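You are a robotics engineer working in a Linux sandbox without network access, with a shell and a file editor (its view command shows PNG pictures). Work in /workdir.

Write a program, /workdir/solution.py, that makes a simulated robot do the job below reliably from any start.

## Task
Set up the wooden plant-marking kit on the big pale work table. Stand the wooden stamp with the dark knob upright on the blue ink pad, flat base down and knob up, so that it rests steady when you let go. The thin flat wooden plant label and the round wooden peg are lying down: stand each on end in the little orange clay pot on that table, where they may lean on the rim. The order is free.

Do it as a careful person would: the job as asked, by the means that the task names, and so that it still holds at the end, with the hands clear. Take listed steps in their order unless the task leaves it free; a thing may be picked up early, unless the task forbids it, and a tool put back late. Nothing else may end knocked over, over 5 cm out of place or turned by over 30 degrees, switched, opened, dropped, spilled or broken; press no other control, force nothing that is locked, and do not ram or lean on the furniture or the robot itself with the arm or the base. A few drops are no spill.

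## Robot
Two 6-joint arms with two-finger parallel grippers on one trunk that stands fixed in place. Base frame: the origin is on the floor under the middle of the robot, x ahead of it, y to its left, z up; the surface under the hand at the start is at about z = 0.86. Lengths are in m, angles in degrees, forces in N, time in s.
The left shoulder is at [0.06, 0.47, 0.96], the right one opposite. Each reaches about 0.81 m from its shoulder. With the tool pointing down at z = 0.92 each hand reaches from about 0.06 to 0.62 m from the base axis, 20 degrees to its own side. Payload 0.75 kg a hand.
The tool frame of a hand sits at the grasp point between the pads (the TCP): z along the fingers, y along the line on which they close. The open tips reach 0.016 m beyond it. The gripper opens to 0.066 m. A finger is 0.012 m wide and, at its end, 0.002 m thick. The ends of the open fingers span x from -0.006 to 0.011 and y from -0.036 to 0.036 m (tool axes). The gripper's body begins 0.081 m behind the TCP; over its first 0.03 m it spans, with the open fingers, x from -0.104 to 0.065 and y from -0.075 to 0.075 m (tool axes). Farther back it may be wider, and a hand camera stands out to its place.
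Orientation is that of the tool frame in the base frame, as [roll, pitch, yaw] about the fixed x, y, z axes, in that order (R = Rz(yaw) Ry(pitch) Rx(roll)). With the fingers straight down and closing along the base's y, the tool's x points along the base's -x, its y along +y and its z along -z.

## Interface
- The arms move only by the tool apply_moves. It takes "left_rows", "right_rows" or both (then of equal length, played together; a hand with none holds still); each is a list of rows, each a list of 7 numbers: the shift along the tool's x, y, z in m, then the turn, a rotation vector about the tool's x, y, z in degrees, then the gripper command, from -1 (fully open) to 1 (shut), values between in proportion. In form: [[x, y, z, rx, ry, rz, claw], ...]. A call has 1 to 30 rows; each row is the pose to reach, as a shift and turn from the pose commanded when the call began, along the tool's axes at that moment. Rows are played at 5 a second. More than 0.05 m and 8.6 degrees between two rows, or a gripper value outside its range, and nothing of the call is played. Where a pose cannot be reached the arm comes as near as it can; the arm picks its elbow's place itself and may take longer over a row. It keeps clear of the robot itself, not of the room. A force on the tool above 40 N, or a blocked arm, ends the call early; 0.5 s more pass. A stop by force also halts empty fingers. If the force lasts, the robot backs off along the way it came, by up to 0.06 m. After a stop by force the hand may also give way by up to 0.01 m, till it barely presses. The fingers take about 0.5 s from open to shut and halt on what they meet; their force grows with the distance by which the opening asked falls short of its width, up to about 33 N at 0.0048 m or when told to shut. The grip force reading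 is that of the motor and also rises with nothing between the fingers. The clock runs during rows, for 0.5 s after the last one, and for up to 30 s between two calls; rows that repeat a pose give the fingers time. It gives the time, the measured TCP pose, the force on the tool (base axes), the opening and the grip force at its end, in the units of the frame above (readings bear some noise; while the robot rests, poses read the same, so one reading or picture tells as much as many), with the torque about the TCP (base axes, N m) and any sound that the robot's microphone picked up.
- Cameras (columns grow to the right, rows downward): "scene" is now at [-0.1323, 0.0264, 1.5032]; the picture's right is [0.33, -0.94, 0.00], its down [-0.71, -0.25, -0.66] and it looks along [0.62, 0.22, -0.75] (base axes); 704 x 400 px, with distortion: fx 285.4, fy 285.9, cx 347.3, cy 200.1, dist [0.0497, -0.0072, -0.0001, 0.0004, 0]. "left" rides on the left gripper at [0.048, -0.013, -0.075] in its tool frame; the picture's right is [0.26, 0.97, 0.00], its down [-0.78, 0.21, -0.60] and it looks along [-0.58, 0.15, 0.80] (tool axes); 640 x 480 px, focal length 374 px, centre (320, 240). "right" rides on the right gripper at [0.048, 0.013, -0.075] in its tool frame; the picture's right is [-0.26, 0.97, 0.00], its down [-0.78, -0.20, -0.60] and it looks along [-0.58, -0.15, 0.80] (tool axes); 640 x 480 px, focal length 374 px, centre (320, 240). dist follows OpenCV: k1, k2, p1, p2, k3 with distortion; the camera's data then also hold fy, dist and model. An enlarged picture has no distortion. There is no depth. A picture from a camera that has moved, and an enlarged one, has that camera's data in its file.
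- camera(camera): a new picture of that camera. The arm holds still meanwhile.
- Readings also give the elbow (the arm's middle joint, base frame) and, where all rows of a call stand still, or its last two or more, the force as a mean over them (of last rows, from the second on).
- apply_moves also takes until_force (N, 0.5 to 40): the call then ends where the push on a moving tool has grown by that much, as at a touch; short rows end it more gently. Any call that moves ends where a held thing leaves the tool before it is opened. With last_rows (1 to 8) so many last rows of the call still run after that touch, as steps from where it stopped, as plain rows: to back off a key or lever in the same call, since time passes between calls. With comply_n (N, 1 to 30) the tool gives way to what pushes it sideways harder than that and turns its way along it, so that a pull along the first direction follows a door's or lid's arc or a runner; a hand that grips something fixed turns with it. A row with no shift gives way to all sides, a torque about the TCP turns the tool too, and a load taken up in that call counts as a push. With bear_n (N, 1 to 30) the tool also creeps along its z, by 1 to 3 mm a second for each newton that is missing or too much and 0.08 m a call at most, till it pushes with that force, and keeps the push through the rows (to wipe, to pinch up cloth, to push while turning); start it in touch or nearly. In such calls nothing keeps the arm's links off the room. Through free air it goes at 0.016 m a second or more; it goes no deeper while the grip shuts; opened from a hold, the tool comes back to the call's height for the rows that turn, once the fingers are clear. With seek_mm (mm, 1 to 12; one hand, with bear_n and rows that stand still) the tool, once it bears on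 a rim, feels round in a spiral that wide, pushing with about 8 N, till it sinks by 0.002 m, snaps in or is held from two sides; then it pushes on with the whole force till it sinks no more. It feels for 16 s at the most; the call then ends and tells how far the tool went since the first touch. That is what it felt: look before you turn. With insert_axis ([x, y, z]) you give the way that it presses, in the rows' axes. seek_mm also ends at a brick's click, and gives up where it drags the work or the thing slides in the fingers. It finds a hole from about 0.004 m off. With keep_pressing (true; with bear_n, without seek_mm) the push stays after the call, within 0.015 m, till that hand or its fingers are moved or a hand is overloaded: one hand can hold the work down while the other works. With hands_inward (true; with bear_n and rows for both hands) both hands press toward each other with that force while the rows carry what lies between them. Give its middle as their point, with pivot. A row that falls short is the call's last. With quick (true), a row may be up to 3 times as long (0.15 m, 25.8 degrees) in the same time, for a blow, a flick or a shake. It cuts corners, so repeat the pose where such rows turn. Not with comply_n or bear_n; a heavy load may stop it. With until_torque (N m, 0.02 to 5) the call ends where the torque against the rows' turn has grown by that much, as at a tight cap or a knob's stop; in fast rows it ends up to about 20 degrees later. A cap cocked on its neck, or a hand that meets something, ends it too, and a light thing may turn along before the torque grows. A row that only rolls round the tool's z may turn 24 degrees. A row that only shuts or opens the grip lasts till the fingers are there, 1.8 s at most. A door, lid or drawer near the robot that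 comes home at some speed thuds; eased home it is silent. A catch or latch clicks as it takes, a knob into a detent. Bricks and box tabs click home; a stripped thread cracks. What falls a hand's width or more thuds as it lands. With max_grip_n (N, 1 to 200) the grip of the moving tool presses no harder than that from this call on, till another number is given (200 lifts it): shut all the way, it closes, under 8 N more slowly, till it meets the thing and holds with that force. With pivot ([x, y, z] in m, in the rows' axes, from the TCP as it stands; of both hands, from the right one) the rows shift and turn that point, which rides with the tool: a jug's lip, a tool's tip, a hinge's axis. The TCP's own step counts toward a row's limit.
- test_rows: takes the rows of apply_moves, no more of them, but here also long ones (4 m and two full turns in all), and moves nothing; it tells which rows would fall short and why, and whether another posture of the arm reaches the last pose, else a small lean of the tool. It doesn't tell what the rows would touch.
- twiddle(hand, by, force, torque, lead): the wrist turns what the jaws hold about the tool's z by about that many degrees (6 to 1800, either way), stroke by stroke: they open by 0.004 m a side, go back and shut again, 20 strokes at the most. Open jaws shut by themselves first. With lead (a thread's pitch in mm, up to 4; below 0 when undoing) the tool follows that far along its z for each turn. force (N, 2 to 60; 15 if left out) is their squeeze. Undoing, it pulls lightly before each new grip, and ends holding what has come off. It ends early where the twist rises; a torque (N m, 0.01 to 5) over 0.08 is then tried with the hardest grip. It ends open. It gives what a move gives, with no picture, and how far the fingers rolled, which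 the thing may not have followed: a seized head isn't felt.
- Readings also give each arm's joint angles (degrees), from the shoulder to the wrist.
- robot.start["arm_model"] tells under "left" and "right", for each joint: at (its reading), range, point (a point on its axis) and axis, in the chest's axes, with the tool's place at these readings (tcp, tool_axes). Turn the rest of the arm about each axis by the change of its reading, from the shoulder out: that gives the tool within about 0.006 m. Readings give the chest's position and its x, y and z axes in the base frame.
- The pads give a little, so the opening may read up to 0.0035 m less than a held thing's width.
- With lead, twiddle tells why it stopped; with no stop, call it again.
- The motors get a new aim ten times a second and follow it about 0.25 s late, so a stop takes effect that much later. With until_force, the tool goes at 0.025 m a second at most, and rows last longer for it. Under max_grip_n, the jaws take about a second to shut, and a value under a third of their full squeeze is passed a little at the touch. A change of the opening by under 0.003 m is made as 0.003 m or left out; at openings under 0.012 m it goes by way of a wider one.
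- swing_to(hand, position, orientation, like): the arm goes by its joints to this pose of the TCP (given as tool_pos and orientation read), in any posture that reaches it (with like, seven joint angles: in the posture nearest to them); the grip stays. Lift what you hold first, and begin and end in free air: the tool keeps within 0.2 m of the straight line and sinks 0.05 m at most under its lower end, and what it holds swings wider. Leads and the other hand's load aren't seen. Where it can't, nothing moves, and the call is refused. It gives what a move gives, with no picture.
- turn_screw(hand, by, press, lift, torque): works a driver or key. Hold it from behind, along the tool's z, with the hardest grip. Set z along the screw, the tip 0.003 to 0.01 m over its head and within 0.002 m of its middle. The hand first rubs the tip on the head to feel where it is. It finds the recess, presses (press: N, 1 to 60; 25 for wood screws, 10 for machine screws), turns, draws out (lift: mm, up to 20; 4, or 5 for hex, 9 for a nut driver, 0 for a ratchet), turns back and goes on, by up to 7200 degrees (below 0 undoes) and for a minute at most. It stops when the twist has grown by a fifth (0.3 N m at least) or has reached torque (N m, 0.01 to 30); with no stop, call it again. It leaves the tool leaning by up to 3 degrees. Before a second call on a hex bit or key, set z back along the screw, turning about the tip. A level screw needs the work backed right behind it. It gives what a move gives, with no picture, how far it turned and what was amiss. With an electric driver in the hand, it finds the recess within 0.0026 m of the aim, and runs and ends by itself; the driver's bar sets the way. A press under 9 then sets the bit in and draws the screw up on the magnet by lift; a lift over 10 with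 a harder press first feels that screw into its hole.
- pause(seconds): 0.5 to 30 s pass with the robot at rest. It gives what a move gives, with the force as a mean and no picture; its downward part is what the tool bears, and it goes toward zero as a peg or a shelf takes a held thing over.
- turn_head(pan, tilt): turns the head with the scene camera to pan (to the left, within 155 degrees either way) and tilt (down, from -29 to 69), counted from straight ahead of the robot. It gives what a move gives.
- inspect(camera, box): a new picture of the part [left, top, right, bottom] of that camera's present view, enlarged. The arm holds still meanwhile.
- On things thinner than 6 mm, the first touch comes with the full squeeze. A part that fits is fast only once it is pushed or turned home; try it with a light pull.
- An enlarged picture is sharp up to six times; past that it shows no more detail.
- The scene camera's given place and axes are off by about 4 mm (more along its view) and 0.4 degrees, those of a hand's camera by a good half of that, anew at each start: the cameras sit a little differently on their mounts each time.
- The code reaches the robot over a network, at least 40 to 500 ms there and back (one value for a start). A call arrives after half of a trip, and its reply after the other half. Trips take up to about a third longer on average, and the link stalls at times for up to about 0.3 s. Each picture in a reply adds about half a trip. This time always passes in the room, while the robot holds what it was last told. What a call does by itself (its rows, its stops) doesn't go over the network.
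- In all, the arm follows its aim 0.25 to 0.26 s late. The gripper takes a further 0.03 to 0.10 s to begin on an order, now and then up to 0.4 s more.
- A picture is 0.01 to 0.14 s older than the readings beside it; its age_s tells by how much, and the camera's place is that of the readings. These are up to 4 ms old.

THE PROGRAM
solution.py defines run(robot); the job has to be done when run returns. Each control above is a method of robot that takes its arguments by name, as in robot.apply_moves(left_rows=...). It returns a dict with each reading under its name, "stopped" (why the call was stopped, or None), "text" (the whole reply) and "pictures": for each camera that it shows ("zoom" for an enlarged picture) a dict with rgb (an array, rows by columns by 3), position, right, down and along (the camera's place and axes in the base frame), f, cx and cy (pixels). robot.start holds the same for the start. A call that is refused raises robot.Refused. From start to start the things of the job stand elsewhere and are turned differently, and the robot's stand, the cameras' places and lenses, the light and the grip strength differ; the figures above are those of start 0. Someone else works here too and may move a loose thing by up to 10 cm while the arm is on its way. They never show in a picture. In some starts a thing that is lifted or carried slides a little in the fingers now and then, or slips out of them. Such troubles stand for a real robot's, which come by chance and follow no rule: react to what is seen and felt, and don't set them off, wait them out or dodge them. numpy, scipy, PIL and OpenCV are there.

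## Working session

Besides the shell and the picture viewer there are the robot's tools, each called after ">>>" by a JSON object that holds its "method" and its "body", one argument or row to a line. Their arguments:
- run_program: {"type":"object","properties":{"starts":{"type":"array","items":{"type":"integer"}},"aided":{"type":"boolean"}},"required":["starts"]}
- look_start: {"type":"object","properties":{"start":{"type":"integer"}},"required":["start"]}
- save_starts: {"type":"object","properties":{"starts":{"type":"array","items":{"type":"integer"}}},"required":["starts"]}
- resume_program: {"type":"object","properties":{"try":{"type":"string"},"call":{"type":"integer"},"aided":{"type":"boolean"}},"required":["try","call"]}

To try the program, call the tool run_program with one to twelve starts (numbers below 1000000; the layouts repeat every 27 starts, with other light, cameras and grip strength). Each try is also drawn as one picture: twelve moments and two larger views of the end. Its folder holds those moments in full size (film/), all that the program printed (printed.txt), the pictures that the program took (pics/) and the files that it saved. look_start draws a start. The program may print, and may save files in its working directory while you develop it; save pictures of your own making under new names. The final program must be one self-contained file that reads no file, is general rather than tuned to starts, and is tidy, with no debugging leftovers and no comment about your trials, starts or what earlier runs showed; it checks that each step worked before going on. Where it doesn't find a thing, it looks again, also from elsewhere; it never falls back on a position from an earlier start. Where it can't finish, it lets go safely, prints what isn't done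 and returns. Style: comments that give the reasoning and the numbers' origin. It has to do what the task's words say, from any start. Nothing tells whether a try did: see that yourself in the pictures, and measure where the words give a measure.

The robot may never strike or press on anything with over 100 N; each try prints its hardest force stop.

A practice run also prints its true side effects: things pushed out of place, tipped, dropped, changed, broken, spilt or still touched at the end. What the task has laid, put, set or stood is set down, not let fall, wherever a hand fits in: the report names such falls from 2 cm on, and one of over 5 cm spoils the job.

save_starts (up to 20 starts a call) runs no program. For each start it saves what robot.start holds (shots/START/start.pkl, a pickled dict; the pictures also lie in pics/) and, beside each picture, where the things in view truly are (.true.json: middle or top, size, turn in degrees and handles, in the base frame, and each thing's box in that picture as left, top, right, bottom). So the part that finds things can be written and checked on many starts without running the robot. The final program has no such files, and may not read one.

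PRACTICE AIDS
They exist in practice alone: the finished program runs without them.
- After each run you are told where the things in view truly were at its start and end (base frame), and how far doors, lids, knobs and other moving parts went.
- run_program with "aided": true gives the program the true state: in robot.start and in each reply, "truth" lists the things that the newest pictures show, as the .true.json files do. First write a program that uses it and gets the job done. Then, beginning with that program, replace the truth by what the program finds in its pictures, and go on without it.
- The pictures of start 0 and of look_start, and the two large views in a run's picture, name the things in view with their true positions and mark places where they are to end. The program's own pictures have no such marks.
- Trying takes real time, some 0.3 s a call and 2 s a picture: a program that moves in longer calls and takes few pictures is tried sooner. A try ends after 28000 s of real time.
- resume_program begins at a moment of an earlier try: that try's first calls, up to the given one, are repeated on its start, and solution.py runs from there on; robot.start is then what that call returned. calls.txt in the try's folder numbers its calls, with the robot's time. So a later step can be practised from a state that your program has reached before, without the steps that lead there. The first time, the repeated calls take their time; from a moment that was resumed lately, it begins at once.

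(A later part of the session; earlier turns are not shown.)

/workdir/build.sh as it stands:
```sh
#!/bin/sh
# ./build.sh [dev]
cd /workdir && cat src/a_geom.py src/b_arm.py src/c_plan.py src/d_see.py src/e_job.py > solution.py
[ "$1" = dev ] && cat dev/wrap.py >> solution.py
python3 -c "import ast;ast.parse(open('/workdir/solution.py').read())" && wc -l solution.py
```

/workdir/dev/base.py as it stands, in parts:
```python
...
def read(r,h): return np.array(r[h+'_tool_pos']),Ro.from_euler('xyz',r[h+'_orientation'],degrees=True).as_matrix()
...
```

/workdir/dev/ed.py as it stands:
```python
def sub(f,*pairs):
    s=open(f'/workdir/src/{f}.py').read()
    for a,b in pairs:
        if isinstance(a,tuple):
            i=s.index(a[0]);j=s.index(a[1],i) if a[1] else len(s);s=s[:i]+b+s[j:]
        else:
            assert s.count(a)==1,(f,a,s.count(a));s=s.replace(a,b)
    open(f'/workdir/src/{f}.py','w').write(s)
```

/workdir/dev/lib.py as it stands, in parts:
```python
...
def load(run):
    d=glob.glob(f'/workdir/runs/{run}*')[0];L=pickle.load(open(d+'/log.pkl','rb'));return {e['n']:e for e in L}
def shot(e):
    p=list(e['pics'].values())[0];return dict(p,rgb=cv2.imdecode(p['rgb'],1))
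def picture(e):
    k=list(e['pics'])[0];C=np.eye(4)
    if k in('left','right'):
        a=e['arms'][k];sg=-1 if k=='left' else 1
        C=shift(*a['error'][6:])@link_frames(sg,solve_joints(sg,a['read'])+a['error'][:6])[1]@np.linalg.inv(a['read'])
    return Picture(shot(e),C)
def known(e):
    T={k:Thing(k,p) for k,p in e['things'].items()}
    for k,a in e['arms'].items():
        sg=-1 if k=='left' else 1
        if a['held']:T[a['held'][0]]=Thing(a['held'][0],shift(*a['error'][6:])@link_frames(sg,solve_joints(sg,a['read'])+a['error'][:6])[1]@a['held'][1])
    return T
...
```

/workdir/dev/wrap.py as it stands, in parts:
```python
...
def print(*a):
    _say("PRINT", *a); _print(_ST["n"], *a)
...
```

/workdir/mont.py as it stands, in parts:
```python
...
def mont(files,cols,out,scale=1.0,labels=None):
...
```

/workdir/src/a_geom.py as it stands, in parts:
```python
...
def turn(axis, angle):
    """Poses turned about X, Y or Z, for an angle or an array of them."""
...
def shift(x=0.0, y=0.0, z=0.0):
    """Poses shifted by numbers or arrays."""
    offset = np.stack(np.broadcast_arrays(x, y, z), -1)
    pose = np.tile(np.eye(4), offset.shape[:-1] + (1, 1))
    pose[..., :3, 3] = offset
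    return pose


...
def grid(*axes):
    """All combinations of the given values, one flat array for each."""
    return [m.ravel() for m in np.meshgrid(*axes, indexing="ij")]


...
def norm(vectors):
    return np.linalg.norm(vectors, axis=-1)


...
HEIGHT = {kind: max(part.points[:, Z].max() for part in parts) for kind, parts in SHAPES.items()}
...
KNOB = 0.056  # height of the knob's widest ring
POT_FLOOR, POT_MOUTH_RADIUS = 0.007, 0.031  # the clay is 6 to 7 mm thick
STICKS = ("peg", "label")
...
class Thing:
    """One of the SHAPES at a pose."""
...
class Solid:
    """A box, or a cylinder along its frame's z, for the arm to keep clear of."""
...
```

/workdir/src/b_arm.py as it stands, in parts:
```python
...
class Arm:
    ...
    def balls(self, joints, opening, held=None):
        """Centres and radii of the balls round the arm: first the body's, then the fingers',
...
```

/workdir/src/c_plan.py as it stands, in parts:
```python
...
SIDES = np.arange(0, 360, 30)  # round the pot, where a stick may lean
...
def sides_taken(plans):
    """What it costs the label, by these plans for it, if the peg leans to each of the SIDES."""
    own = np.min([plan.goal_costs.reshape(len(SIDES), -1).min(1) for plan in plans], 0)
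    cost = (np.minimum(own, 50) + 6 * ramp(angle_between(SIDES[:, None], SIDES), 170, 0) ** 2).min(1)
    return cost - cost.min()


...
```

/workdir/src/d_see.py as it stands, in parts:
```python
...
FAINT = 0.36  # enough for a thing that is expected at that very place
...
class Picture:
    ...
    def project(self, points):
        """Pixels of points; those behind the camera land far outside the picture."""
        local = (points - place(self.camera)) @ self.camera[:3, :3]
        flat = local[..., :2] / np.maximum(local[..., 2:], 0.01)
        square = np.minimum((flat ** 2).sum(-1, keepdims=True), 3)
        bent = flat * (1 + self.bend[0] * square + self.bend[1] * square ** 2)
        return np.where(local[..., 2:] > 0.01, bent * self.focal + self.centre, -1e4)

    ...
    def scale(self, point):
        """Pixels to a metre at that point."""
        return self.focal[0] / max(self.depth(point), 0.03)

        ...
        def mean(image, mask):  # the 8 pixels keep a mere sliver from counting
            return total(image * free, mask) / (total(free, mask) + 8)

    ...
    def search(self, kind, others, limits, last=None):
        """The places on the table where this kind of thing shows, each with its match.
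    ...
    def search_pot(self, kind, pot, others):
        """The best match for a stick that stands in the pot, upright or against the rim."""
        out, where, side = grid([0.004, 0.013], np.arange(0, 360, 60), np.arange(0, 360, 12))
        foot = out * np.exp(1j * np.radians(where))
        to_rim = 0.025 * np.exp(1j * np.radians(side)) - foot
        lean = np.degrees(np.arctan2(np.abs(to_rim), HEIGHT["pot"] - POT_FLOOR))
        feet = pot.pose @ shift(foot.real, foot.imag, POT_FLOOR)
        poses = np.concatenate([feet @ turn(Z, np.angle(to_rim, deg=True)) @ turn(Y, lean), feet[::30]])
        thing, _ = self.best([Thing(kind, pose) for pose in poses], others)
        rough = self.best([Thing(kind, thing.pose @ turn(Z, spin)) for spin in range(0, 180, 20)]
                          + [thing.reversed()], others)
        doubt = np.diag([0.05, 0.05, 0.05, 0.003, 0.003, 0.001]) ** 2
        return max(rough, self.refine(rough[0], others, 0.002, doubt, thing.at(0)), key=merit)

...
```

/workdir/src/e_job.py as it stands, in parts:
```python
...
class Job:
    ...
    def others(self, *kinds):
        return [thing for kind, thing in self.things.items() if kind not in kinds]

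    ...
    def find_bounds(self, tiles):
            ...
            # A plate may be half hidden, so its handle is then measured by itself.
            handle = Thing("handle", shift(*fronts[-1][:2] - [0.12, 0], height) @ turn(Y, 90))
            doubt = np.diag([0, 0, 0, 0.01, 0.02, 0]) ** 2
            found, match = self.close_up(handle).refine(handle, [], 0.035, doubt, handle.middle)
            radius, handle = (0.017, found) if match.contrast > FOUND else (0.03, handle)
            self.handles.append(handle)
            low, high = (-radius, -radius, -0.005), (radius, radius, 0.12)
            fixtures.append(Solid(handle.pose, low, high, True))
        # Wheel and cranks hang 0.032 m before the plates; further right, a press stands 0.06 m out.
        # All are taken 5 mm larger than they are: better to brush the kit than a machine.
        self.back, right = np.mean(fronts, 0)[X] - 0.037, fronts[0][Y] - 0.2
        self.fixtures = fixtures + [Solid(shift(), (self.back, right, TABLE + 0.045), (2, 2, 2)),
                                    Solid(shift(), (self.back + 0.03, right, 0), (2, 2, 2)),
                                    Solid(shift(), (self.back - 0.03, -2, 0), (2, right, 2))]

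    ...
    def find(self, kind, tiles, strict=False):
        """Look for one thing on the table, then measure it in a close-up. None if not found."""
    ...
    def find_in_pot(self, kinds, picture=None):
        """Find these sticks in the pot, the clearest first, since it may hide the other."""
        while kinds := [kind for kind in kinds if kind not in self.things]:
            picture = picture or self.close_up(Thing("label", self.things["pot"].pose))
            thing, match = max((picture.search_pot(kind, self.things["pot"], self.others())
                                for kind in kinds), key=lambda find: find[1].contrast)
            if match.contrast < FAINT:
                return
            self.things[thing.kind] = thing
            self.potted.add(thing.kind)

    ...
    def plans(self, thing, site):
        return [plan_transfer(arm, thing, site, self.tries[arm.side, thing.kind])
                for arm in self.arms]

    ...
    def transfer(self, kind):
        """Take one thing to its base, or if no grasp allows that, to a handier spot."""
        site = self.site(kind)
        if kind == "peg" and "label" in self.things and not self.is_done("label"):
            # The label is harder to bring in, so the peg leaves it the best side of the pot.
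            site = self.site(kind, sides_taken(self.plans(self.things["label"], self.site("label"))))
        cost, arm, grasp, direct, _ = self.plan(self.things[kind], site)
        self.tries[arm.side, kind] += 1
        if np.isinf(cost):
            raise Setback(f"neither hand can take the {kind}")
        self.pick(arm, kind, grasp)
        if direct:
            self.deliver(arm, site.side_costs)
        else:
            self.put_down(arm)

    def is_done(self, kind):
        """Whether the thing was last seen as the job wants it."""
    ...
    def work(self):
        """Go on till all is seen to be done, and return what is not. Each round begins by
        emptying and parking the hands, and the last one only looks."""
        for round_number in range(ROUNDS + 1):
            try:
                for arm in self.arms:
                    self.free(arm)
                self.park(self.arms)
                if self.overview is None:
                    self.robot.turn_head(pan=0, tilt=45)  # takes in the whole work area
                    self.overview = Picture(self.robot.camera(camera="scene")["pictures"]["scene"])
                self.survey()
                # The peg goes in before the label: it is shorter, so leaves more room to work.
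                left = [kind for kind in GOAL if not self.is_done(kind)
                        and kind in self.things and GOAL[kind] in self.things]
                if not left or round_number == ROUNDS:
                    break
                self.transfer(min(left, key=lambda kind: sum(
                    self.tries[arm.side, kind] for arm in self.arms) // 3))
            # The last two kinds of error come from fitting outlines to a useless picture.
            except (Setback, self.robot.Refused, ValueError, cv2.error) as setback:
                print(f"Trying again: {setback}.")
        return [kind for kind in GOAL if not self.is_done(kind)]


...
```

View /workdir/v/a.png

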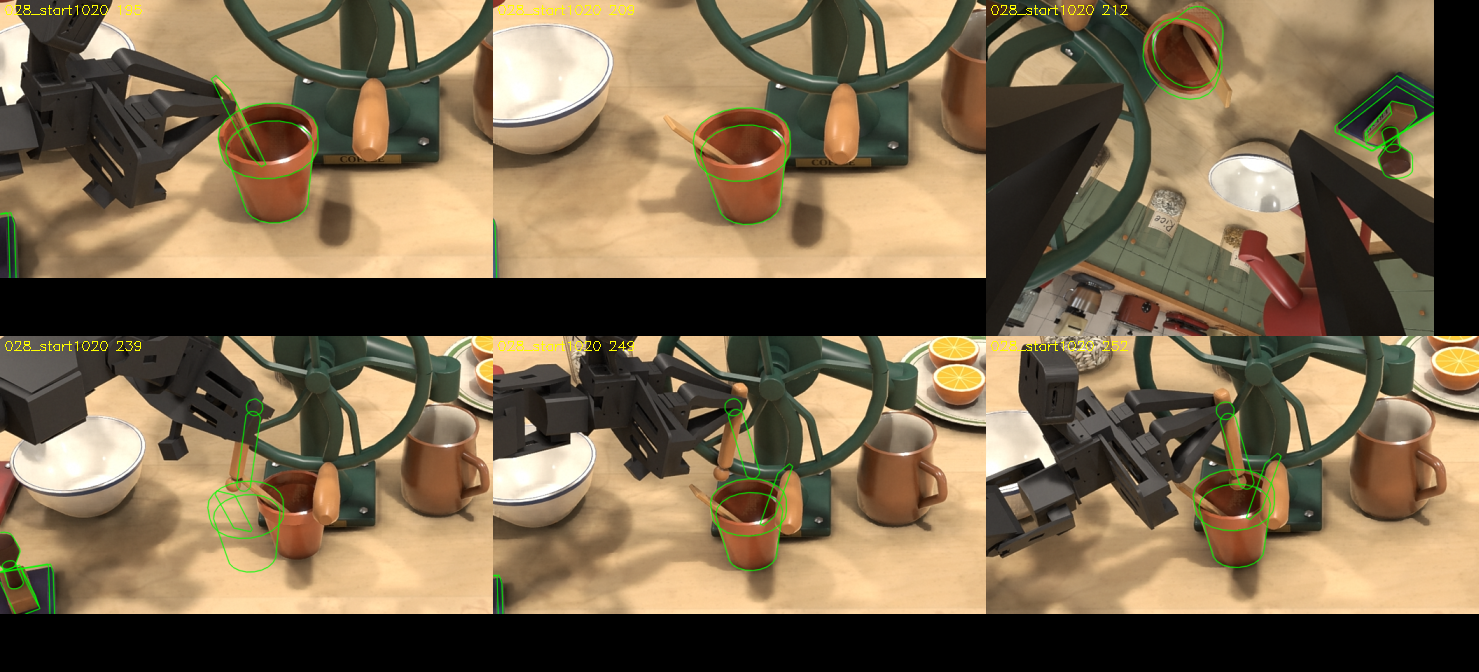

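```bash
cd /workdir && cat > /tmp/t4.py <<'E'
exec(open('dev/lib.py').read())
L=load('028_start1020');last=None
for n,e in L.items():
    for t in e['rep'].get('truth') or []:
        if t['name']=='coffee mill crank' and t['now']!=last:last=t['now'];print(n,last,end='; ')
print()
for n in range(120,135):
    r=L[n]['rep']
    if 'left_wrist_force' in r:print(n,r['left_wrist_force'],r['left_wrist_torque'],r['left_joint angles'],len(L[n]['kw'].get('left_rows',[])),[t['now'] for t in r['truth'] if t['name']=='coffee mill crank'])
print(np.array(L[132]['kw']['left_rows']).round(4),np.array(L[133]['kw']['left_rows']).round(4))
# largest force readings in free air in all logs
rows=[]
for d in glob.glob('runs/02[0-8]*'):
    if not os.path.exists(d+'/log.pkl') or d.endswith('028_start1020'):continue
    for e in pickle.load(open(d+'/log.pkl','rb')):
        for s in('left','right'):
            if s+'_rows' in e['kw'] and e['rep'][s+'_tool_pos'][2]>.99:rows.append((round(float(norm(e['rep'][s+'_wrist_force']))),d[5:],e['n'],s,e['rep'][s+'_joint angles'],e['rep'][s+'_wrist_force']))
rows.sort(reverse=True);print(len(rows),np.percentile([r[0] for r in rows],[50,90,99]))
for r in rows[:12]:print(*r)
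E
python3 /tmp/t4.py
```

```text
14 0.0; 130 -0.1; 132 -0.3; 133 -1.8; 237 -3.4; 247 -7.8; 250 -6.5; 253 -4.4; 254 -4.1; 255 -1.7; 256 -1.3; 257 -6.9; 258 -8.3; 259 -9.1; 260 -9.6; 261 -9.7; 
120 [0.2, -0.3, -7.8] [0.08, 0.15, 0.17] [56.4, 22.1, 0.0, 83.0, -48.6, 50.8, -7.2] 22 [0.0]
121 [-15.2, 9.8, 0.7] [0.11, 0.29, 0.27] [40.8, 26.0, 0.0, 78.6, -74.0, 41.2, 102.8] 22 [-0.0]
124 [15.9, -6.4, -0.2] [0.06, -0.33, 0.22] [17.8, -6.0, 0.0, 113.1, 40.0, 57.9, -42.2] 22 [-0.0]
125 [14.8, -4.7, 1.4] [0.28, -0.12, 0.34] [11.2, -14.9, 0.0, 124.9, 74.6, 62.3, -85.9] 7 [-0.0]
129 [-16.6, 6.5, 0.1] [-0.03, 0.04, -0.39] [20.1, 25.3, 0.0, 85.0, 88.1, 34.4, -98.7] 10 [-0.0]
132 [-30.7, 18.4, 1.0] [0.31, -0.01, 0.44] [20.1, 25.6, 0.0, 84.8, 88.5, 34.4, -100.6] 1 [-0.3]
133 [2.0, -1.0, 0.5] [0.01, 0.02, 0.12] [20.0, 25.8, 0.0, 84.9, 88.6, 34.4, -100.9] 1 [-1.8]
134 [0.0, 0.7, 4.0] [-0.23, -0.31, 0.1] [31.4, 13.2, 0.0, 99.1, 12.9, 85.3, -25.9] 22 [-1.8]
[[-0.   -0.    0.    0.32 -0.79  1.14  1.  ]] [[-0.   -0.    0.    0.37 -0.56 -0.29  1.  ]]
2416 [13. 22. 32.]
38 025_start5 182 left [58.5, 40.4, 0.0, 40.9, -50.1, 86.0, 75.5] [18.2, -31.9, 8.2]
38 023_start107 147 left [47.7, 42.5, 0.0, 40.0, 2.0, 41.2, 3.6] [24.3, -28.4, 7.9]
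37 027_start1013 139 right [47.5, 40.2, 0.0, 41.8, -40.1, 63.9, 59.8] [24.6, 26.7, 6.1]
37 021_start80 149 left [42.1, 46.3, 0.0, 39.2, 34.8, 38.8, -33.5] [27.7, -24.2, 3.3]
36 027_start1016 113 left [58.3, 43.0, 0.0, 40.6, -33.4, 47.4, 35.2] [18.4, -29.5, 7.2]
36 023_start107 145 left [47.7, 42.7, 0.0, 41.1, 2.3, 41.0, 3.1] [23.8, -26.9, 6.3]
35 027_start1013 142 right [47.4, 37.4, 0.0, 46.7, -41.8, 60.9, 62.7] [21.4, 26.4, 6.9]
35 024_start17 162 left [43.9, 41.5, 0.0, 42.5, 35.8, 47.5, -43.9] [26.0, -23.5, 4.2]
35 024_start17 161 left [44.0, 42.6, 0.0, 41.5, 35.8, 47.6, -44.0] [24.3, -24.4, 6.0]
35 020_start73 130 left [40.6, 44.0, 0.0, 46.9, 63.2, 42.6, -66.2] [26.8, -22.1, 1.5]
34 028_start1025 159 left [42.3, 42.6, 0.0, 43.2, 33.8, 40.7, -31.3] [25.1, -22.4, 4.8]
34 027_start1016 116 left [58.4, 41.5, 0.0, 43.6, -35.4, 44.4, 37.5] [17.7, -28.9, 5.3]
```

```bash
cd /workdir && cat > /tmp/t5.py <<'E'
exec(open('dev/lib.py').read())
L=load('028_start1020')
class A(Arm):
    def __init__(s,side,a):s.side=side;s.sign=-1 if side=='left' else 1;s.error=a['error'];s.doubt=a['doubt'];s.read_pose=a['read'];s.held=a['held'] and Thing(*a['held'])
ims=[]
for n in (131,212):
    e=L[n];P=picture(e);im=shot(e)['rgb'][...,::-1].copy()
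    if n==131:
        a=A('left',e['arms']['left']);c,r=a.balls(a.joints,.011,a.held)
        for p,q in zip(c,r):cv2.circle(im,tuple(np.int32(P.project(p))),int(q*P.scale(p)),(0,255,0),1)
    t=np.linspace(0,6.3,80)
    for x,col in((.645,(255,255,0)),(.625,(0,0,255))):
        cv2.polylines(im,[np.int32(P.project(np.c_[x+0*t,.052+.095*np.cos(t),1.06+.095*np.sin(t)]))],False,col,1)
    ims.append(im)
mont(ims,2,'v/a.png',1.2,['131','212'])
E
python3 /tmp/t5.py
```

```text
(no output)
```

View /workdir/v/a.png

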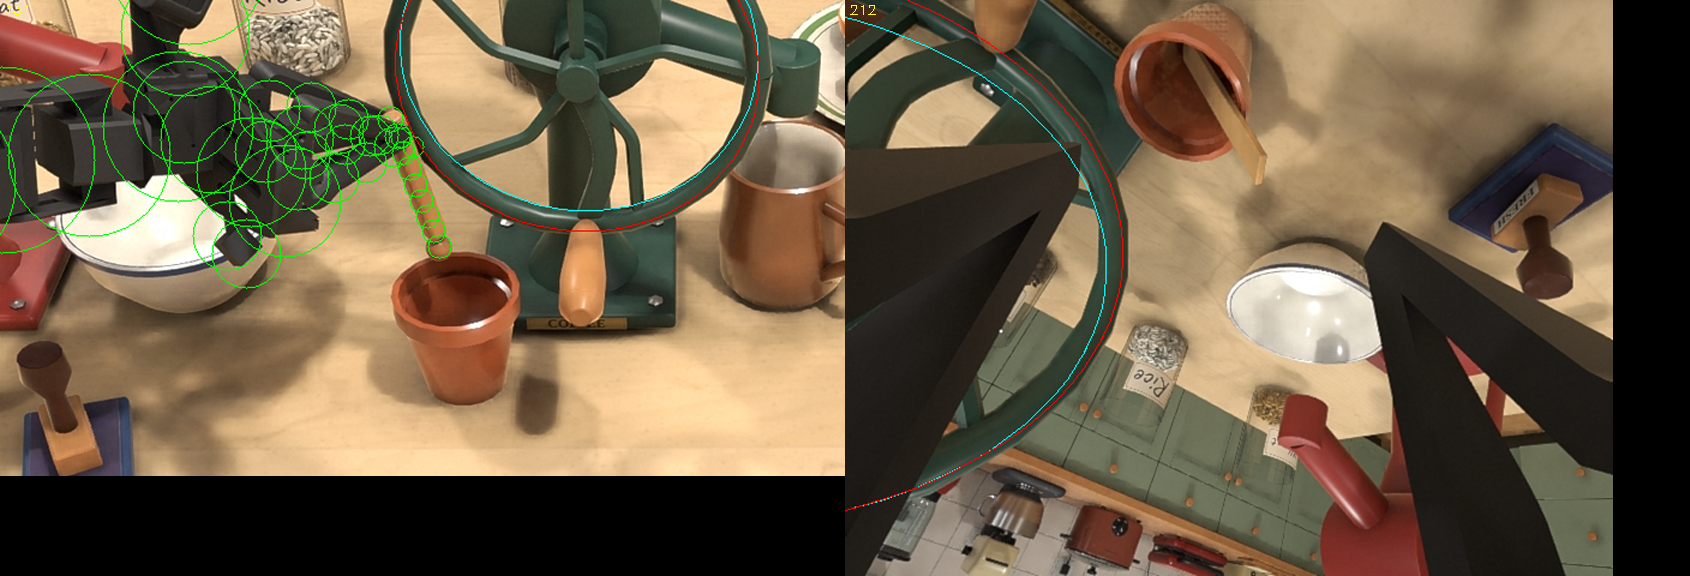

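```bash
cd /workdir && cat > dev/twheel.py <<'E'
exec(open('dev/lib.py').read())
import re
from scipy.optimize import minimize
rows=[]
for d in sorted(glob.glob('runs/02[3-8]*')):
    if not os.path.exists(d+'/log.pkl'):continue
    ev=open(d+'/events.txt').read();m=re.search(r'back (\S+) \[\(array\(\[(.*?)\]\), np.float64\((.*?)\)\), \(array\(\[(.*?)\]\)',ev)
    if not m:continue
    back=float(m[1]);h=np.array(eval(m[2]))/1000;h2=np.array(eval(m[4]))/1000
    L=pickle.load(open(d+'/log.pkl','rb'));T={t['name']:t for e in L[:14] for t in e['rep'].get('truth') or []}
    if 'coffee mill crank' not in T:continue
    c=T['coffee mill crank'];g=T.get('grain mill crank')
    rows.append((back-c['pivot'][0],h[0]-.0575-c['pivot'][0],back-(h[0]-.0575),h[0]-.0575+.038-c['handles'][0][0],h2[0]-h[0],float(m[3])))
r=np.array(rows)*1000;print(len(r));print('back-pivot, handle end-pivot, back-handle end, handle err, red-green, radius');print(r.mean(0),r.std(0),r.min(0),r.max(0),sep='\n')
print(c,g)
E
python3 dev/twheel.py; python3 - <<'E'
import json,glob
for f in glob.glob('/workdir/shots/21/**/*scene*.true.json',recursive=True)[:1]:
    j=json.load(open(f));j=j if isinstance(j,list) else j.get('things',j)
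    for t in j:
        if 'mill' in str(t):print(t)
E
```

```text
31
back-pivot, handle end-pivot, back-handle end, handle err, red-green, radius
[ -9.48 -95.81  86.33   4.19   1.2   17.  ]
[11.15  9.88  1.9   9.88  2.29  0.  ]
[ -27.  -110.6   83.   -10.6   -2.5   17. ]
[ 15.  -74.9  89.9  25.1   6.3  17. ]
{'name': 'coffee mill crank', 'centre': [0.619, -0.04, 1.051], 'handles': [[0.573, -0.04, 0.965]], 'moves': 'turns', 'axis': [1.0, 0.0, 0.0], 'pivot': [0.635, -0.04, 1.06], 'now': 0.0, 'shut_open': [0.0, 360.0]} {'name': 'grain mill crank', 'centre': [0.597, 0.358, 0.965], 'handles': [[0.573, 0.36, 0.925]], 'moves': 'turns', 'axis': [1.0, 0.0, 0.0], 'pivot': [0.635, 0.36, 1.06], 'now': 0.0, 'shut_open': [0.0, 360.0]}
{'name': 'coffee mill crank', 'centre': [0.619, 0.06, 1.051], 'handles': [[0.573, 0.06, 0.965]], 'moves': 'turns', 'axis': [1.0, 0.0, 0.0], 'pivot': [0.635, 0.06, 1.06], 'now': 0.0, 'shut_open': [0.0, 360.0], 'box': [311, 140, 374, 218]}
{'name': 'grain mill crank', 'centre': [0.596, 0.458, 0.965], 'handles': [[0.573, 0.46, 0.925]], 'moves': 'turns', 'axis': [1.0, 0.0, 0.0], 'pivot': [0.635, 0.46, 1.06], 'now': 0.0, 'shut_open': [0.0, 360.0], 'box': [203, 162, 219, 223]}
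```

```bash
cd /workdir && cat > dev/mkpot.py <<'E'
# collect the in-pot searches of aided runs
exec(open('dev/lib.py').read())
import re
NM={'peg':'dolly peg','label':'plant label'};out=[]
for d in sorted(glob.glob('runs/02[0-9]*')+glob.glob('runs/019*')+glob.glob('runs/03*')):
    if not os.path.exists(d+'/log.pkl'):continue
    L={e['n']:e for e in pickle.load(open(d+'/log.pkl','rb'))};ev=open(d+'/events.txt').read()
    m=re.search(r'\[\(array\(\[(.*?)\]\), np.float64\((.*?)\)\), \(array\(\[(.*?)\]\)',ev)
    H=[Thing('handle',shift(*np.array(eval(m[k]))/1000-[.0575,0,0])@turn(Y,90)).pose for k in(1,3)] if m else []
    for n in sorted({int(x) for x in re.findall(r'(\d+) +\S+ search_pot',ev)}):
        e=L[n];T={t['name']:t for t in e['rep'].get('truth') or []}
        if 'seedling pot' not in T or T['seedling pot']['tilt']>3 or 'pot' not in e['things']:continue
        pc=np.array(T['seedling pot']['centre'])
        tr={k:np.array(T[v]['centre'])-pc for k,v in NM.items() if v in T and norm((np.array(T[v]['centre'])-pc)[:2])<.04 and .9<T[v]['centre'][2]<.94}
        if tr:out.append((d[5:],n,e,tr,H))
pickle.dump(out,open('/tmp/pots.pkl','wb'));print(len(out))
E
python3 dev/mkpot.py
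cat > dev/tpot.py <<'E'
exec(open('dev/lib.py').read())
D=pickle.load(open('/tmp/pots.pkl','rb'));errs=[];t0=time.time()
for name,n,e,tr,H in D[int(sys.argv[1])::2]:
    P=picture(e);K={k:t for k,t in known(e).items() if k not in tr};kinds=list(tr)
    extra=[Thing('handle',h) for h in H] if len(sys.argv)>2 else []
    while kinds:
        t,m=max((P.search_pot(k,K['pot'],list(K.values())+extra) for k in kinds),key=lambda f:f[1].contrast)
        er=norm((t.middle-K['pot'].middle-tr[t.kind])[:2])*1000;errs.append((er,m.contrast));kinds.remove(t.kind)
        if er>9 or m.contrast<FAINT:print(name,n,list(e['pics'])[0],t.kind,'err %.0f c %.2f s %.2f lean %.0f'%(er,m.contrast,m.seen,t.lean),len(tr))
        if m.contrast>=FAINT:K[t.kind]=t
r=np.array(errs);ok=r[:,1]>=FAINT;print(len(r),'missed',(~ok).sum(),'err pct',np.percentile(r[ok,0],[50,90,97]),'contrast',np.percentile(r[:,1],[10,50]),'%.0f s'%(time.time()-t0))
E
(python3 dev/tpot.py 0 > /tmp/p1.txt 2>&1 & python3 dev/tpot.py 1 > /tmp/p2.txt 2>&1; wait); cat /tmp/p1.txt /tmp/p2.txt
```

```text
243
019_start56 129 zoom peg err 34 c 0.80 s 0.69 lean 19 2
019_start58 148 zoom peg err 16 c 0.64 s 0.66 lean 19 2
019_start60 90 zoom peg err 13 c 0.73 s 0.63 lean 24 1
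020_start75 164 zoom label err 13 c 0.66 s 0.87 lean 11 2
021_start72 144 zoom label err 11 c 0.35 s 0.67 lean 29 2
021_start86 140 zoom peg err 39 c 0.75 s 0.61 lean 19 2
021_start87 133 zoom peg err 37 c 0.85 s 0.73 lean 13 2
021_start87 133 zoom label err 47 c 0.31 s 0.89 lean 20 2
022_start94 148 zoom label err 39 c 0.74 s 0.79 lean 22 2
023_start105 147 zoom peg err 12 c 0.61 s 0.91 lean 2 1
023_start107 164 zoom peg err 33 c 0.78 s 0.34 lean 154 2
023_start110 137 zoom peg err 30 c 0.87 s 0.80 lean 161 2
025_start5 202 zoom label err 48 c 0.80 s 0.81 lean 11 2
027_start1002 145 zoom peg err 22 c 0.84 s 0.42 lean 24 2
027_start1013 164 zoom label err 48 c 0.60 s 0.80 lean 17 2
027_start1014 132 zoom peg err 27 c 0.84 s 0.28 lean 20 2
027_start1018 136 zoom peg err 10 c 0.59 s 0.73 lean 19 1
028_start102 230 zoom label err 5 c 0.16 s 0.72 lean 22 2
028_start1020 209 zoom label err 10 c 0.19 s 0.66 lean 26 1
028_start1020 245 zoom label err 37 c 0.48 s 0.67 lean 20 1
028_start1025 105 zoom peg err 10 c 0.65 s 0.67 lean 158 1
028_start1025 154 zoom peg err 10 c 0.65 s 0.67 lean 158 1
028_start1028 155 zoom peg err 26 c 0.88 s 0.69 lean 13 2
165 missed 4 err pct [ 3.56  9.98 37.04] contrast [0.58 0.72] 44 s
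019_start59 145 zoom peg err 35 c 0.86 s 0.56 lean 24 2
019_start60 135 zoom peg err 17 c 0.58 s 0.66 lean 24 2
019_start61 165 zoom label err 6 c 0.32 s 0.81 lean 31 2
020_start69 140 zoom label err 9 c 0.79 s 0.85 lean 20 2
020_start72 135 zoom label err 9 c 0.70 s 0.69 lean 26 2
021_start81 153 zoom peg err 29 c 0.76 s 0.31 lean 20 2
021_start83 174 zoom peg err 28 c 0.77 s 0.67 lean 13 2
022_start89 154 zoom peg err 13 c 0.67 s 0.62 lean 18 2
022_start96 169 zoom peg err 22 c 0.83 s 0.54 lean 23 2
023_start105 105 zoom peg err 12 c 0.60 s 0.91 lean 2 1
023_start105 190 zoom peg err 12 c 0.61 s 0.92 lean 2 1
024_start17 180 zoom label err 10 c 0.85 s 0.87 lean 25 2
027_start1017 153 zoom label err 41 c 0.75 s 0.77 lean 20 2
028_start1015 149 zoom label err 24 c 0.30 s 0.29 lean 22 2
028_start102 233 left label err 8 c 0.12 s 0.72 lean 19 2
028_start1020 212 left label err 21 c 0.84 s 0.59 lean 30 1
028_start1023 129 zoom peg err 15 c 0.57 s 0.48 lean 22 2
028_start1025 121 zoom peg err 10 c 0.65 s 0.67 lean 158 1
028_start1025 178 zoom label err 9 c 0.85 s 0.88 lean 25 2
028_start1025 178 zoom peg err 11 c 0.64 s 0.70 lean 157 2
173 missed 3 err pct [ 3.52  8.99 21.16] contrast [0.57 0.72] 47 s
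```

```bash
cd /workdir && cp -r src /tmp/src_028 && cat > /tmp/e.py <<'E'
exec(open('dev/ed.py').read())
sub('d_see',
(('        out, where, side = grid([0.004, 0.013]','        lean = np.degrees(np.arctan2(np.abs(to_rim)'),
'''        inset = {"peg": 0.007, "label": 0.0035}[kind]  # from the clay to the stick's axis
        out, where, side = grid([0.004, POT_FLOOR_RADIUS - inset], np.arange(0, 360, 45),
                                np.arange(0, 360, 12))
        foot = out * np.exp(1j * np.radians(where))
        to_rim = (POT_MOUTH_RADIUS - inset) * np.exp(1j * np.radians(side)) - foot
'''))
sub('a_geom',('POT_FLOOR, POT_MOUTH_RADIUS = 0.007, 0.031  #','POT_FLOOR, POT_FLOOR_RADIUS, POT_MOUTH_RADIUS = 0.007, 0.02, 0.031  #'))
E
python3 /tmp/e.py; (python3 dev/tpot.py 0 h > /tmp/p1.txt 2>&1 & python3 dev/tpot.py 1 h > /tmp/p2.txt 2>&1; wait); cat /tmp/p1.txt /tmp/p2.txt
```

```text
019_start56 129 zoom peg err 35 c 0.80 s 0.74 lean 25 2
019_start60 90 zoom peg err 9 c 0.74 s 0.66 lean 25 1
020_start75 164 zoom label err 13 c 0.69 s 0.60 lean 24 2
021_start86 140 zoom label err 21 c 0.79 s 0.47 lean 26 2
021_start86 140 zoom peg err 39 c 0.68 s 0.45 lean 159 2
021_start87 133 zoom peg err 37 c 0.84 s 0.71 lean 13 2
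021_start87 133 zoom label err 43 c 0.30 s 0.89 lean 35 2
022_start93 139 zoom peg err 34 c 0.82 s 0.62 lean 155 2
022_start94 148 zoom label err 44 c 0.82 s 0.69 lean 21 2
023_start105 147 zoom peg err 12 c 0.61 s 0.91 lean 2 1
023_start107 164 zoom peg err 32 c 0.80 s 0.39 lean 153 2
023_start110 137 zoom peg err 29 c 0.92 s 0.73 lean 162 2
025_start5 202 zoom label err 49 c 0.80 s 0.78 lean 10 2
027_start1002 145 zoom peg err 24 c 0.87 s 0.79 lean 166 2
027_start1013 164 zoom label err 25 c 0.59 s 0.91 lean 1 2
027_start1014 132 zoom peg err 29 c 0.86 s 0.80 lean 168 2
027_start1016 153 zoom label err 15 c 0.78 s 0.59 lean 17 2
028_start1025 105 zoom peg err 10 c 0.65 s 0.67 lean 158 1
028_start1025 154 zoom peg err 10 c 0.65 s 0.67 lean 158 1
028_start1028 155 zoom peg err 27 c 0.84 s 0.69 lean 12 2
165 missed 1 err pct [ 3.61  9.79 33.92] contrast [0.6  0.73] 53 s
020_start69 140 zoom peg err 28 c 0.62 s 0.28 lean 27 2
020_start72 135 zoom peg err 35 c 0.86 s 0.42 lean 28 2
021_start81 153 zoom peg err 30 c 0.84 s 0.38 lean 27 2
021_start83 174 zoom peg err 27 c 0.74 s 0.70 lean 12 2
021_start87 135 left label err 9 c 0.82 s 0.86 lean 17 2
021_start88 145 zoom label err 13 c 0.75 s 0.55 lean 16 2
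022_start90 136 zoom label err 38 c 0.73 s 0.87 lean 4 2
022_start96 169 zoom peg err 26 c 0.74 s 0.48 lean 23 2
023_start105 105 zoom peg err 12 c 0.60 s 0.91 lean 2 1
023_start105 190 zoom peg err 12 c 0.61 s 0.92 lean 2 1
027_start1017 153 zoom peg err 30 c 0.81 s 0.39 lean 158 2
028_start1020 212 left label err 19 c 0.77 s 0.77 lean 27 1
028_start1023 129 zoom peg err 9 c 0.54 s 0.39 lean 150 2
028_start1025 121 zoom peg err 10 c 0.65 s 0.67 lean 158 1
028_start1025 178 zoom peg err 9 c 0.63 s 0.73 lean 22 2
173 missed 0 err pct [ 3.24  7.91 27.12] contrast [0.61 0.73] 57 s
```

```bash
cd /workdir && cat > /tmp/e.py <<'E'
exec(open('dev/ed.py').read())
sub('e_job',
('''            thing, match = max((picture.search_pot(kind, self.things["pot"], self.others())
                                for kind in kinds), key=lambda find: find[1].contrast)
''','''            finds = [picture.search_pot(kind, self.things["pot"], self.others() + self.handles)
                     for kind in kinds]
            thing, match = max(finds, key=lambda find: find[1].contrast)
'''),
(('        # Wheel and cranks hang 0.032','        self.back, right'),
'''        # The green mill's wheel, 0.2 m across, carries the handle at its lowest point.
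        hub = self.handles[0].pose @ shift(x=-0.095)
        fixtures.append(Solid(hub, (-0.105, -0.105, HEIGHT["handle"]), (0.105, 0.105, 0.12), True))
        # Cranks and dishes come 0.032 m before the plates; further right, a press stands 0.06 m out.
        # All are taken 5 mm larger than they are: better to brush the kit than a machine.
'''),
(('        if kind == "peg" and "label" in self.things and not','        cost, arm, grasp, direct'),
'''        for other in STICKS if kind in STICKS else ():
            if other != kind and other in self.things and not self.is_done(other):
                # The second stick is harder to bring in, so it is left the best side of the pot.
                site = self.site(kind, sides_taken(self.plans(self.things[other], self.site(other))))
'''),
('''                self.transfer(min(left, key=lambda kind: sum(
                    self.tries[arm.side, kind] for arm in self.arms) // 3))
''','''                # But after every fourth try at one thing, the others get their turn.
                self.transfer(min(left, key=lambda kind: sum(
                    self.tries[arm.side, kind] for arm in self.arms) // 4))
'''))
sub('c_plan',('"""What it costs the label, by these plans for it, if the peg leans to each of the SIDES."""',
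'"""What it costs a stick, by these plans for it, if the other leans to each of the SIDES."""'))
E
python3 /tmp/e.py && ./build.sh dev && awk 'length>104' src/*.py; cat dev/tp.py | head -40; grep -n "plan_goal\|plan_transfer" runs/02[3-8]_start{102,1020,1015,1042,1025}/events.txt 2>/dev/null | grep plan_goal | cut -c1-90 | head -50
```

```text
1756 solution.py
import sys,json,glob,pickle,time
src=''.join(open(f'src/{f}.py').read() for f in('a_geom','b_arm','c_plan'));exec(src)
np.set_printoptions(precision=2,suppress=True,linewidth=200)
NAMES={'rubber stamp':'stamp','ink pad':'pad','dolly peg':'peg','seedling pot':'pot','plant label':'label'}
def true_thing(t):
    k=NAMES[t['name']];x,y,z=t['centre']
    if k in('peg','label'):return Thing(k,shift(x,y,z)@turn(Z,t['yaw']+(90 if k=='label' else 0))@turn(Y,90)@shift(z=-HEIGHT[k]/2))
    return Thing(k,shift(x,y,TABLE)@turn(Z,t['yaw']))
def mills(gx,gy):
    return [Solid(shift(),(gx-.037,gy-.2,.905),(1.2,gy+.7,1.45)),Solid(shift(),(gx-.007,gy-.2,.8),(1.2,gy+.7,1.45)),Solid(shift(),(gx-.067,-1.5,.8),(1.2,gy-.2,1.45))]+[
      Solid(shift(gx,gy+dy,z)@turn(Y,90),(-.017,-.017,-.125),(.017,.017,0),True) for dy,z in((0,.965),(.4,.925))]
class R_:pass
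def layout(s):
    T={}
    for ss in(s,s+27):
      for f in glob.glob(f'shots/{ss}/pics/*.true.json'):
        for t in json.load(open(f))['things']:T[t['name']]=t
    g=T['coffee mill crank']['pivot'] if 'coffee mill crank' in T else np.array(T['grain mill crank']['pivot'])-[0,.4,0]
    r=R_();r.start=pickle.load(open(f'shots/{s}/start.pkl','rb'))
    return {NAMES[n]:true_thing(T[n]) for n in NAMES},mills(g[0]+.022,g[1]),r
if __name__=='__main__':
  for s in map(int,sys.argv[1:]) if sys.argv[1:] else range(27):
    W,fix,r=layout(s);A=[Arm(r,h) for h in('left','right')];o=[];t0=time.time()
    for k in('stamp','peg','label'):
        sol=fix+[x for n in W if n not in(k,GOAL[k]) for x in W[n].solids()]
        eye=np.array([-.12,0,1.51]);S=Site(W[GOAL[k]],sol,eye,np.zeros(12))
        if k=='peg':S=S._replace(side_costs=sides_taken([plan_transfer(a,W['label'],S._replace(solids=fix+[x for n in('pad','stamp') for x in W[n].solids()])) for a in A]))
        P=min((plan_transfer(a,W[k],S) for a in A),key=lambda p:p.cost);a=P.arm
        if not np.isfinite(P.cost):o.append(k+' NONE');continue
        a.held=in_hand(W[k],P.grasp);a.read_pose=shift(z=HOVER)@P.grasp;a.opening=WIDTH[k]
        c,tool=plan_goal(a,S)
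        try:n=len(plan_route(a,a.joints_for(lead_in(k,tool,CARRY_IN[k])),sol+W[GOAL[k]].solids()))
        except Setback:n=-1
        tl=lambda T:np.degrees(np.arccos(-T[2,2]))
        rev=k!='stamp' and a.held.moved(P.grasp).pose[:3,2]@W[k].pose[:3,2]<0
        W[k]=a.held.moved(tool);ln=W[k].lean
        if k=='peg':
            z=W[k].pose[:3,2];h=np.degrees(np.arctan2(z[1],z[0]));W[k]=Thing(k,shift(*W[k].at(0))@turn(Z,h)@turn(Y,18))
        o.append('%s %s%s c%.1f t%2.0f>%2.0f ln%2.0f n%2d'%(k[:3],a.side[0],'R' if rev else ' ',P.cost,tl(P.grasp),tl(tool),ln,n)+(' x%+d'%np.sign(a.held.at(0)[0]) if k!='stamp' else ' %s %.0f'%((lambda m:((place(m)[:2]*1000).round(),np.degrees(np.arctan2(m[1,0],m[0,0]))%180))(np.linalg.inv(W['pad'].pose)@W[k].pose))));a.held=None
    print(s,' | '.join(o),'%.0fs'%(time.time()-t0))
runs/023_start102/events.txt:23: 26  27.8 plan_goal cost 0.4 tilt 20
runs/023_start102/events.txt:58: 71  78.5 plan_goal cost 4.5 tilt 67
runs/023_start102/events.txt:67: 82 101.6 plan_goal cost 4.4 tilt 72
runs/023_start102/events.txt:101:129 159.3 plan_goal cost 3.9 tilt 71
runs/023_start102/events.txt:111:139 176.3 plan_goal cost 4.3 tilt 71
runs/028_start102/events.txt:23: 26  28.2 plan_goal cost 0.4 tilt 20
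runs/028_start102/events.txt:58: 68  77.0 plan_goal cost 4.7 tilt 65
runs/028_start102/events.txt:67: 78 100.7 plan_goal cost 4.7 tilt 62
runs/028_start102/events.txt:157:200 275.5 plan_goal cost 9.1 tilt 81
runs/027_start1020/events.txt:23: 24  27.1 plan_goal cost 0.4 tilt 20
runs/027_start1020/events.txt:58: 68  79.1 plan_goal cost 4.6 tilt 67
runs/027_start1020/events.txt:67: 78 101.1 plan_goal cost 5.2 tilt 55
runs/027_start1020/events.txt:101:127 159.5 plan_goal cost 5.9 tilt 80
runs/028_start1020/events.txt:23: 23  25.8 plan_goal cost 0.4 tilt 20
runs/028_start1020/events.txt:106:119 174.1 plan_goal cost 5.7 tilt 67
runs/028_start1020/events.txt:115:128 191.6 plan_goal cost 4.4 tilt 72
runs/028_start1020/events.txt:149:177 262.6 plan_goal cost 3.3 tilt 72
runs/028_start1020/events.txt:158:186 280.0 plan_goal cost 2.5 tilt 72
runs/028_start1020/events.txt:196:236 346.5 plan_goal cost 12.4 tilt 50
runs/028_start1020/events.txt:206:246 357.5 plan_goal cost 16.3 tilt 74
runs/028_start1020/events.txt:211:249 362.6 plan_goal cost 15.4 tilt 98
runs/028_start1020/events.txt:255:311 473.9 plan_goal cost 1.3 tilt 64
runs/028_start1020/events.txt:322:401 619.2 plan_goal cost 1.2 tilt 71
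runs/028_start1020/events.txt:331:410 628.2 plan_goal cost 0.5 tilt 72
runs/028_start1020/events.txt:375:467 719.4 plan_goal cost 3.5 tilt 55
runs/028_start1020/events.txt:416:524 813.4 plan_goal cost 1.5 tilt 75
runs/028_start1020/events.txt:457:580 911.8 plan_goal cost 1.0 tilt 60
runs/028_start1020/events.txt:498:639 1006.7 plan_goal cost 0.8 tilt 59
runs/028_start1020/events.txt:542:698 1098.8 plan_goal cost 1.9 tilt 82
runs/028_start1020/events.txt:582:748 1182.1 plan_goal cost 1.8 tilt 54
runs/028_start1020/events.txt:626:812 1280.7 plan_goal cost 1.0 tilt 56
runs/027_start1015/events.txt:23: 29  43.6 plan_goal cost 0.3 tilt 0
runs/027_start1015/events.txt:58: 71 101.2 plan_goal cost 5.3 tilt 64
runs/027_start1015/events.txt:67: 80 112.3 plan_goal cost 4.9 tilt 50
runs/027_start1015/events.txt:80: 94 129.7 plan_goal cost 5.5 tilt 58
runs/027_start1015/events.txt:155:185 316.2 plan_goal cost 5.7 tilt 81
runs/028_start1015/events.txt:23: 27  40.4 plan_goal cost 0.3 tilt 0
runs/028_start1015/events.txt:77: 81 125.4 plan_goal cost 5.0 tilt 51
runs/028_start1015/events.txt:111:126 198.8 plan_goal cost 4.9 tilt 80
runs/028_start1042/events.txt:23: 28  36.4 plan_goal cost 0.3 tilt 0
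runs/028_start1042/events.txt:58: 71  86.6 plan_goal cost 5.7 tilt 68
runs/028_start1042/events.txt:67: 80 100.8 plan_goal cost 4.5 tilt 69
runs/028_start1042/events.txt:101:129 165.8 plan_goal cost 5.8 tilt 81
runs/028_start1025/events.txt:23: 27  41.5 plan_goal cost 0.5 tilt 30
runs/028_start1025/events.txt:28: 30  44.4 plan_goal cost 0.2 tilt 25
runs/028_start1025/events.txt:63: 77 103.6 plan_goal cost 1.6 tilt 74
runs/028_start1025/events.txt:68: 80 108.6 plan_goal cost 0.8 tilt 63
runs/028_start1025/events.txt:73: 83 110.7 plan_goal cost 0.3 tilt 57
runs/028_start1025/events.txt:125:145 203.5 plan_goal cost 2.0 tilt 61
runs/028_start1025/events.txt:135:155 218.4 plan_goal cost 2.4 tilt 61
```

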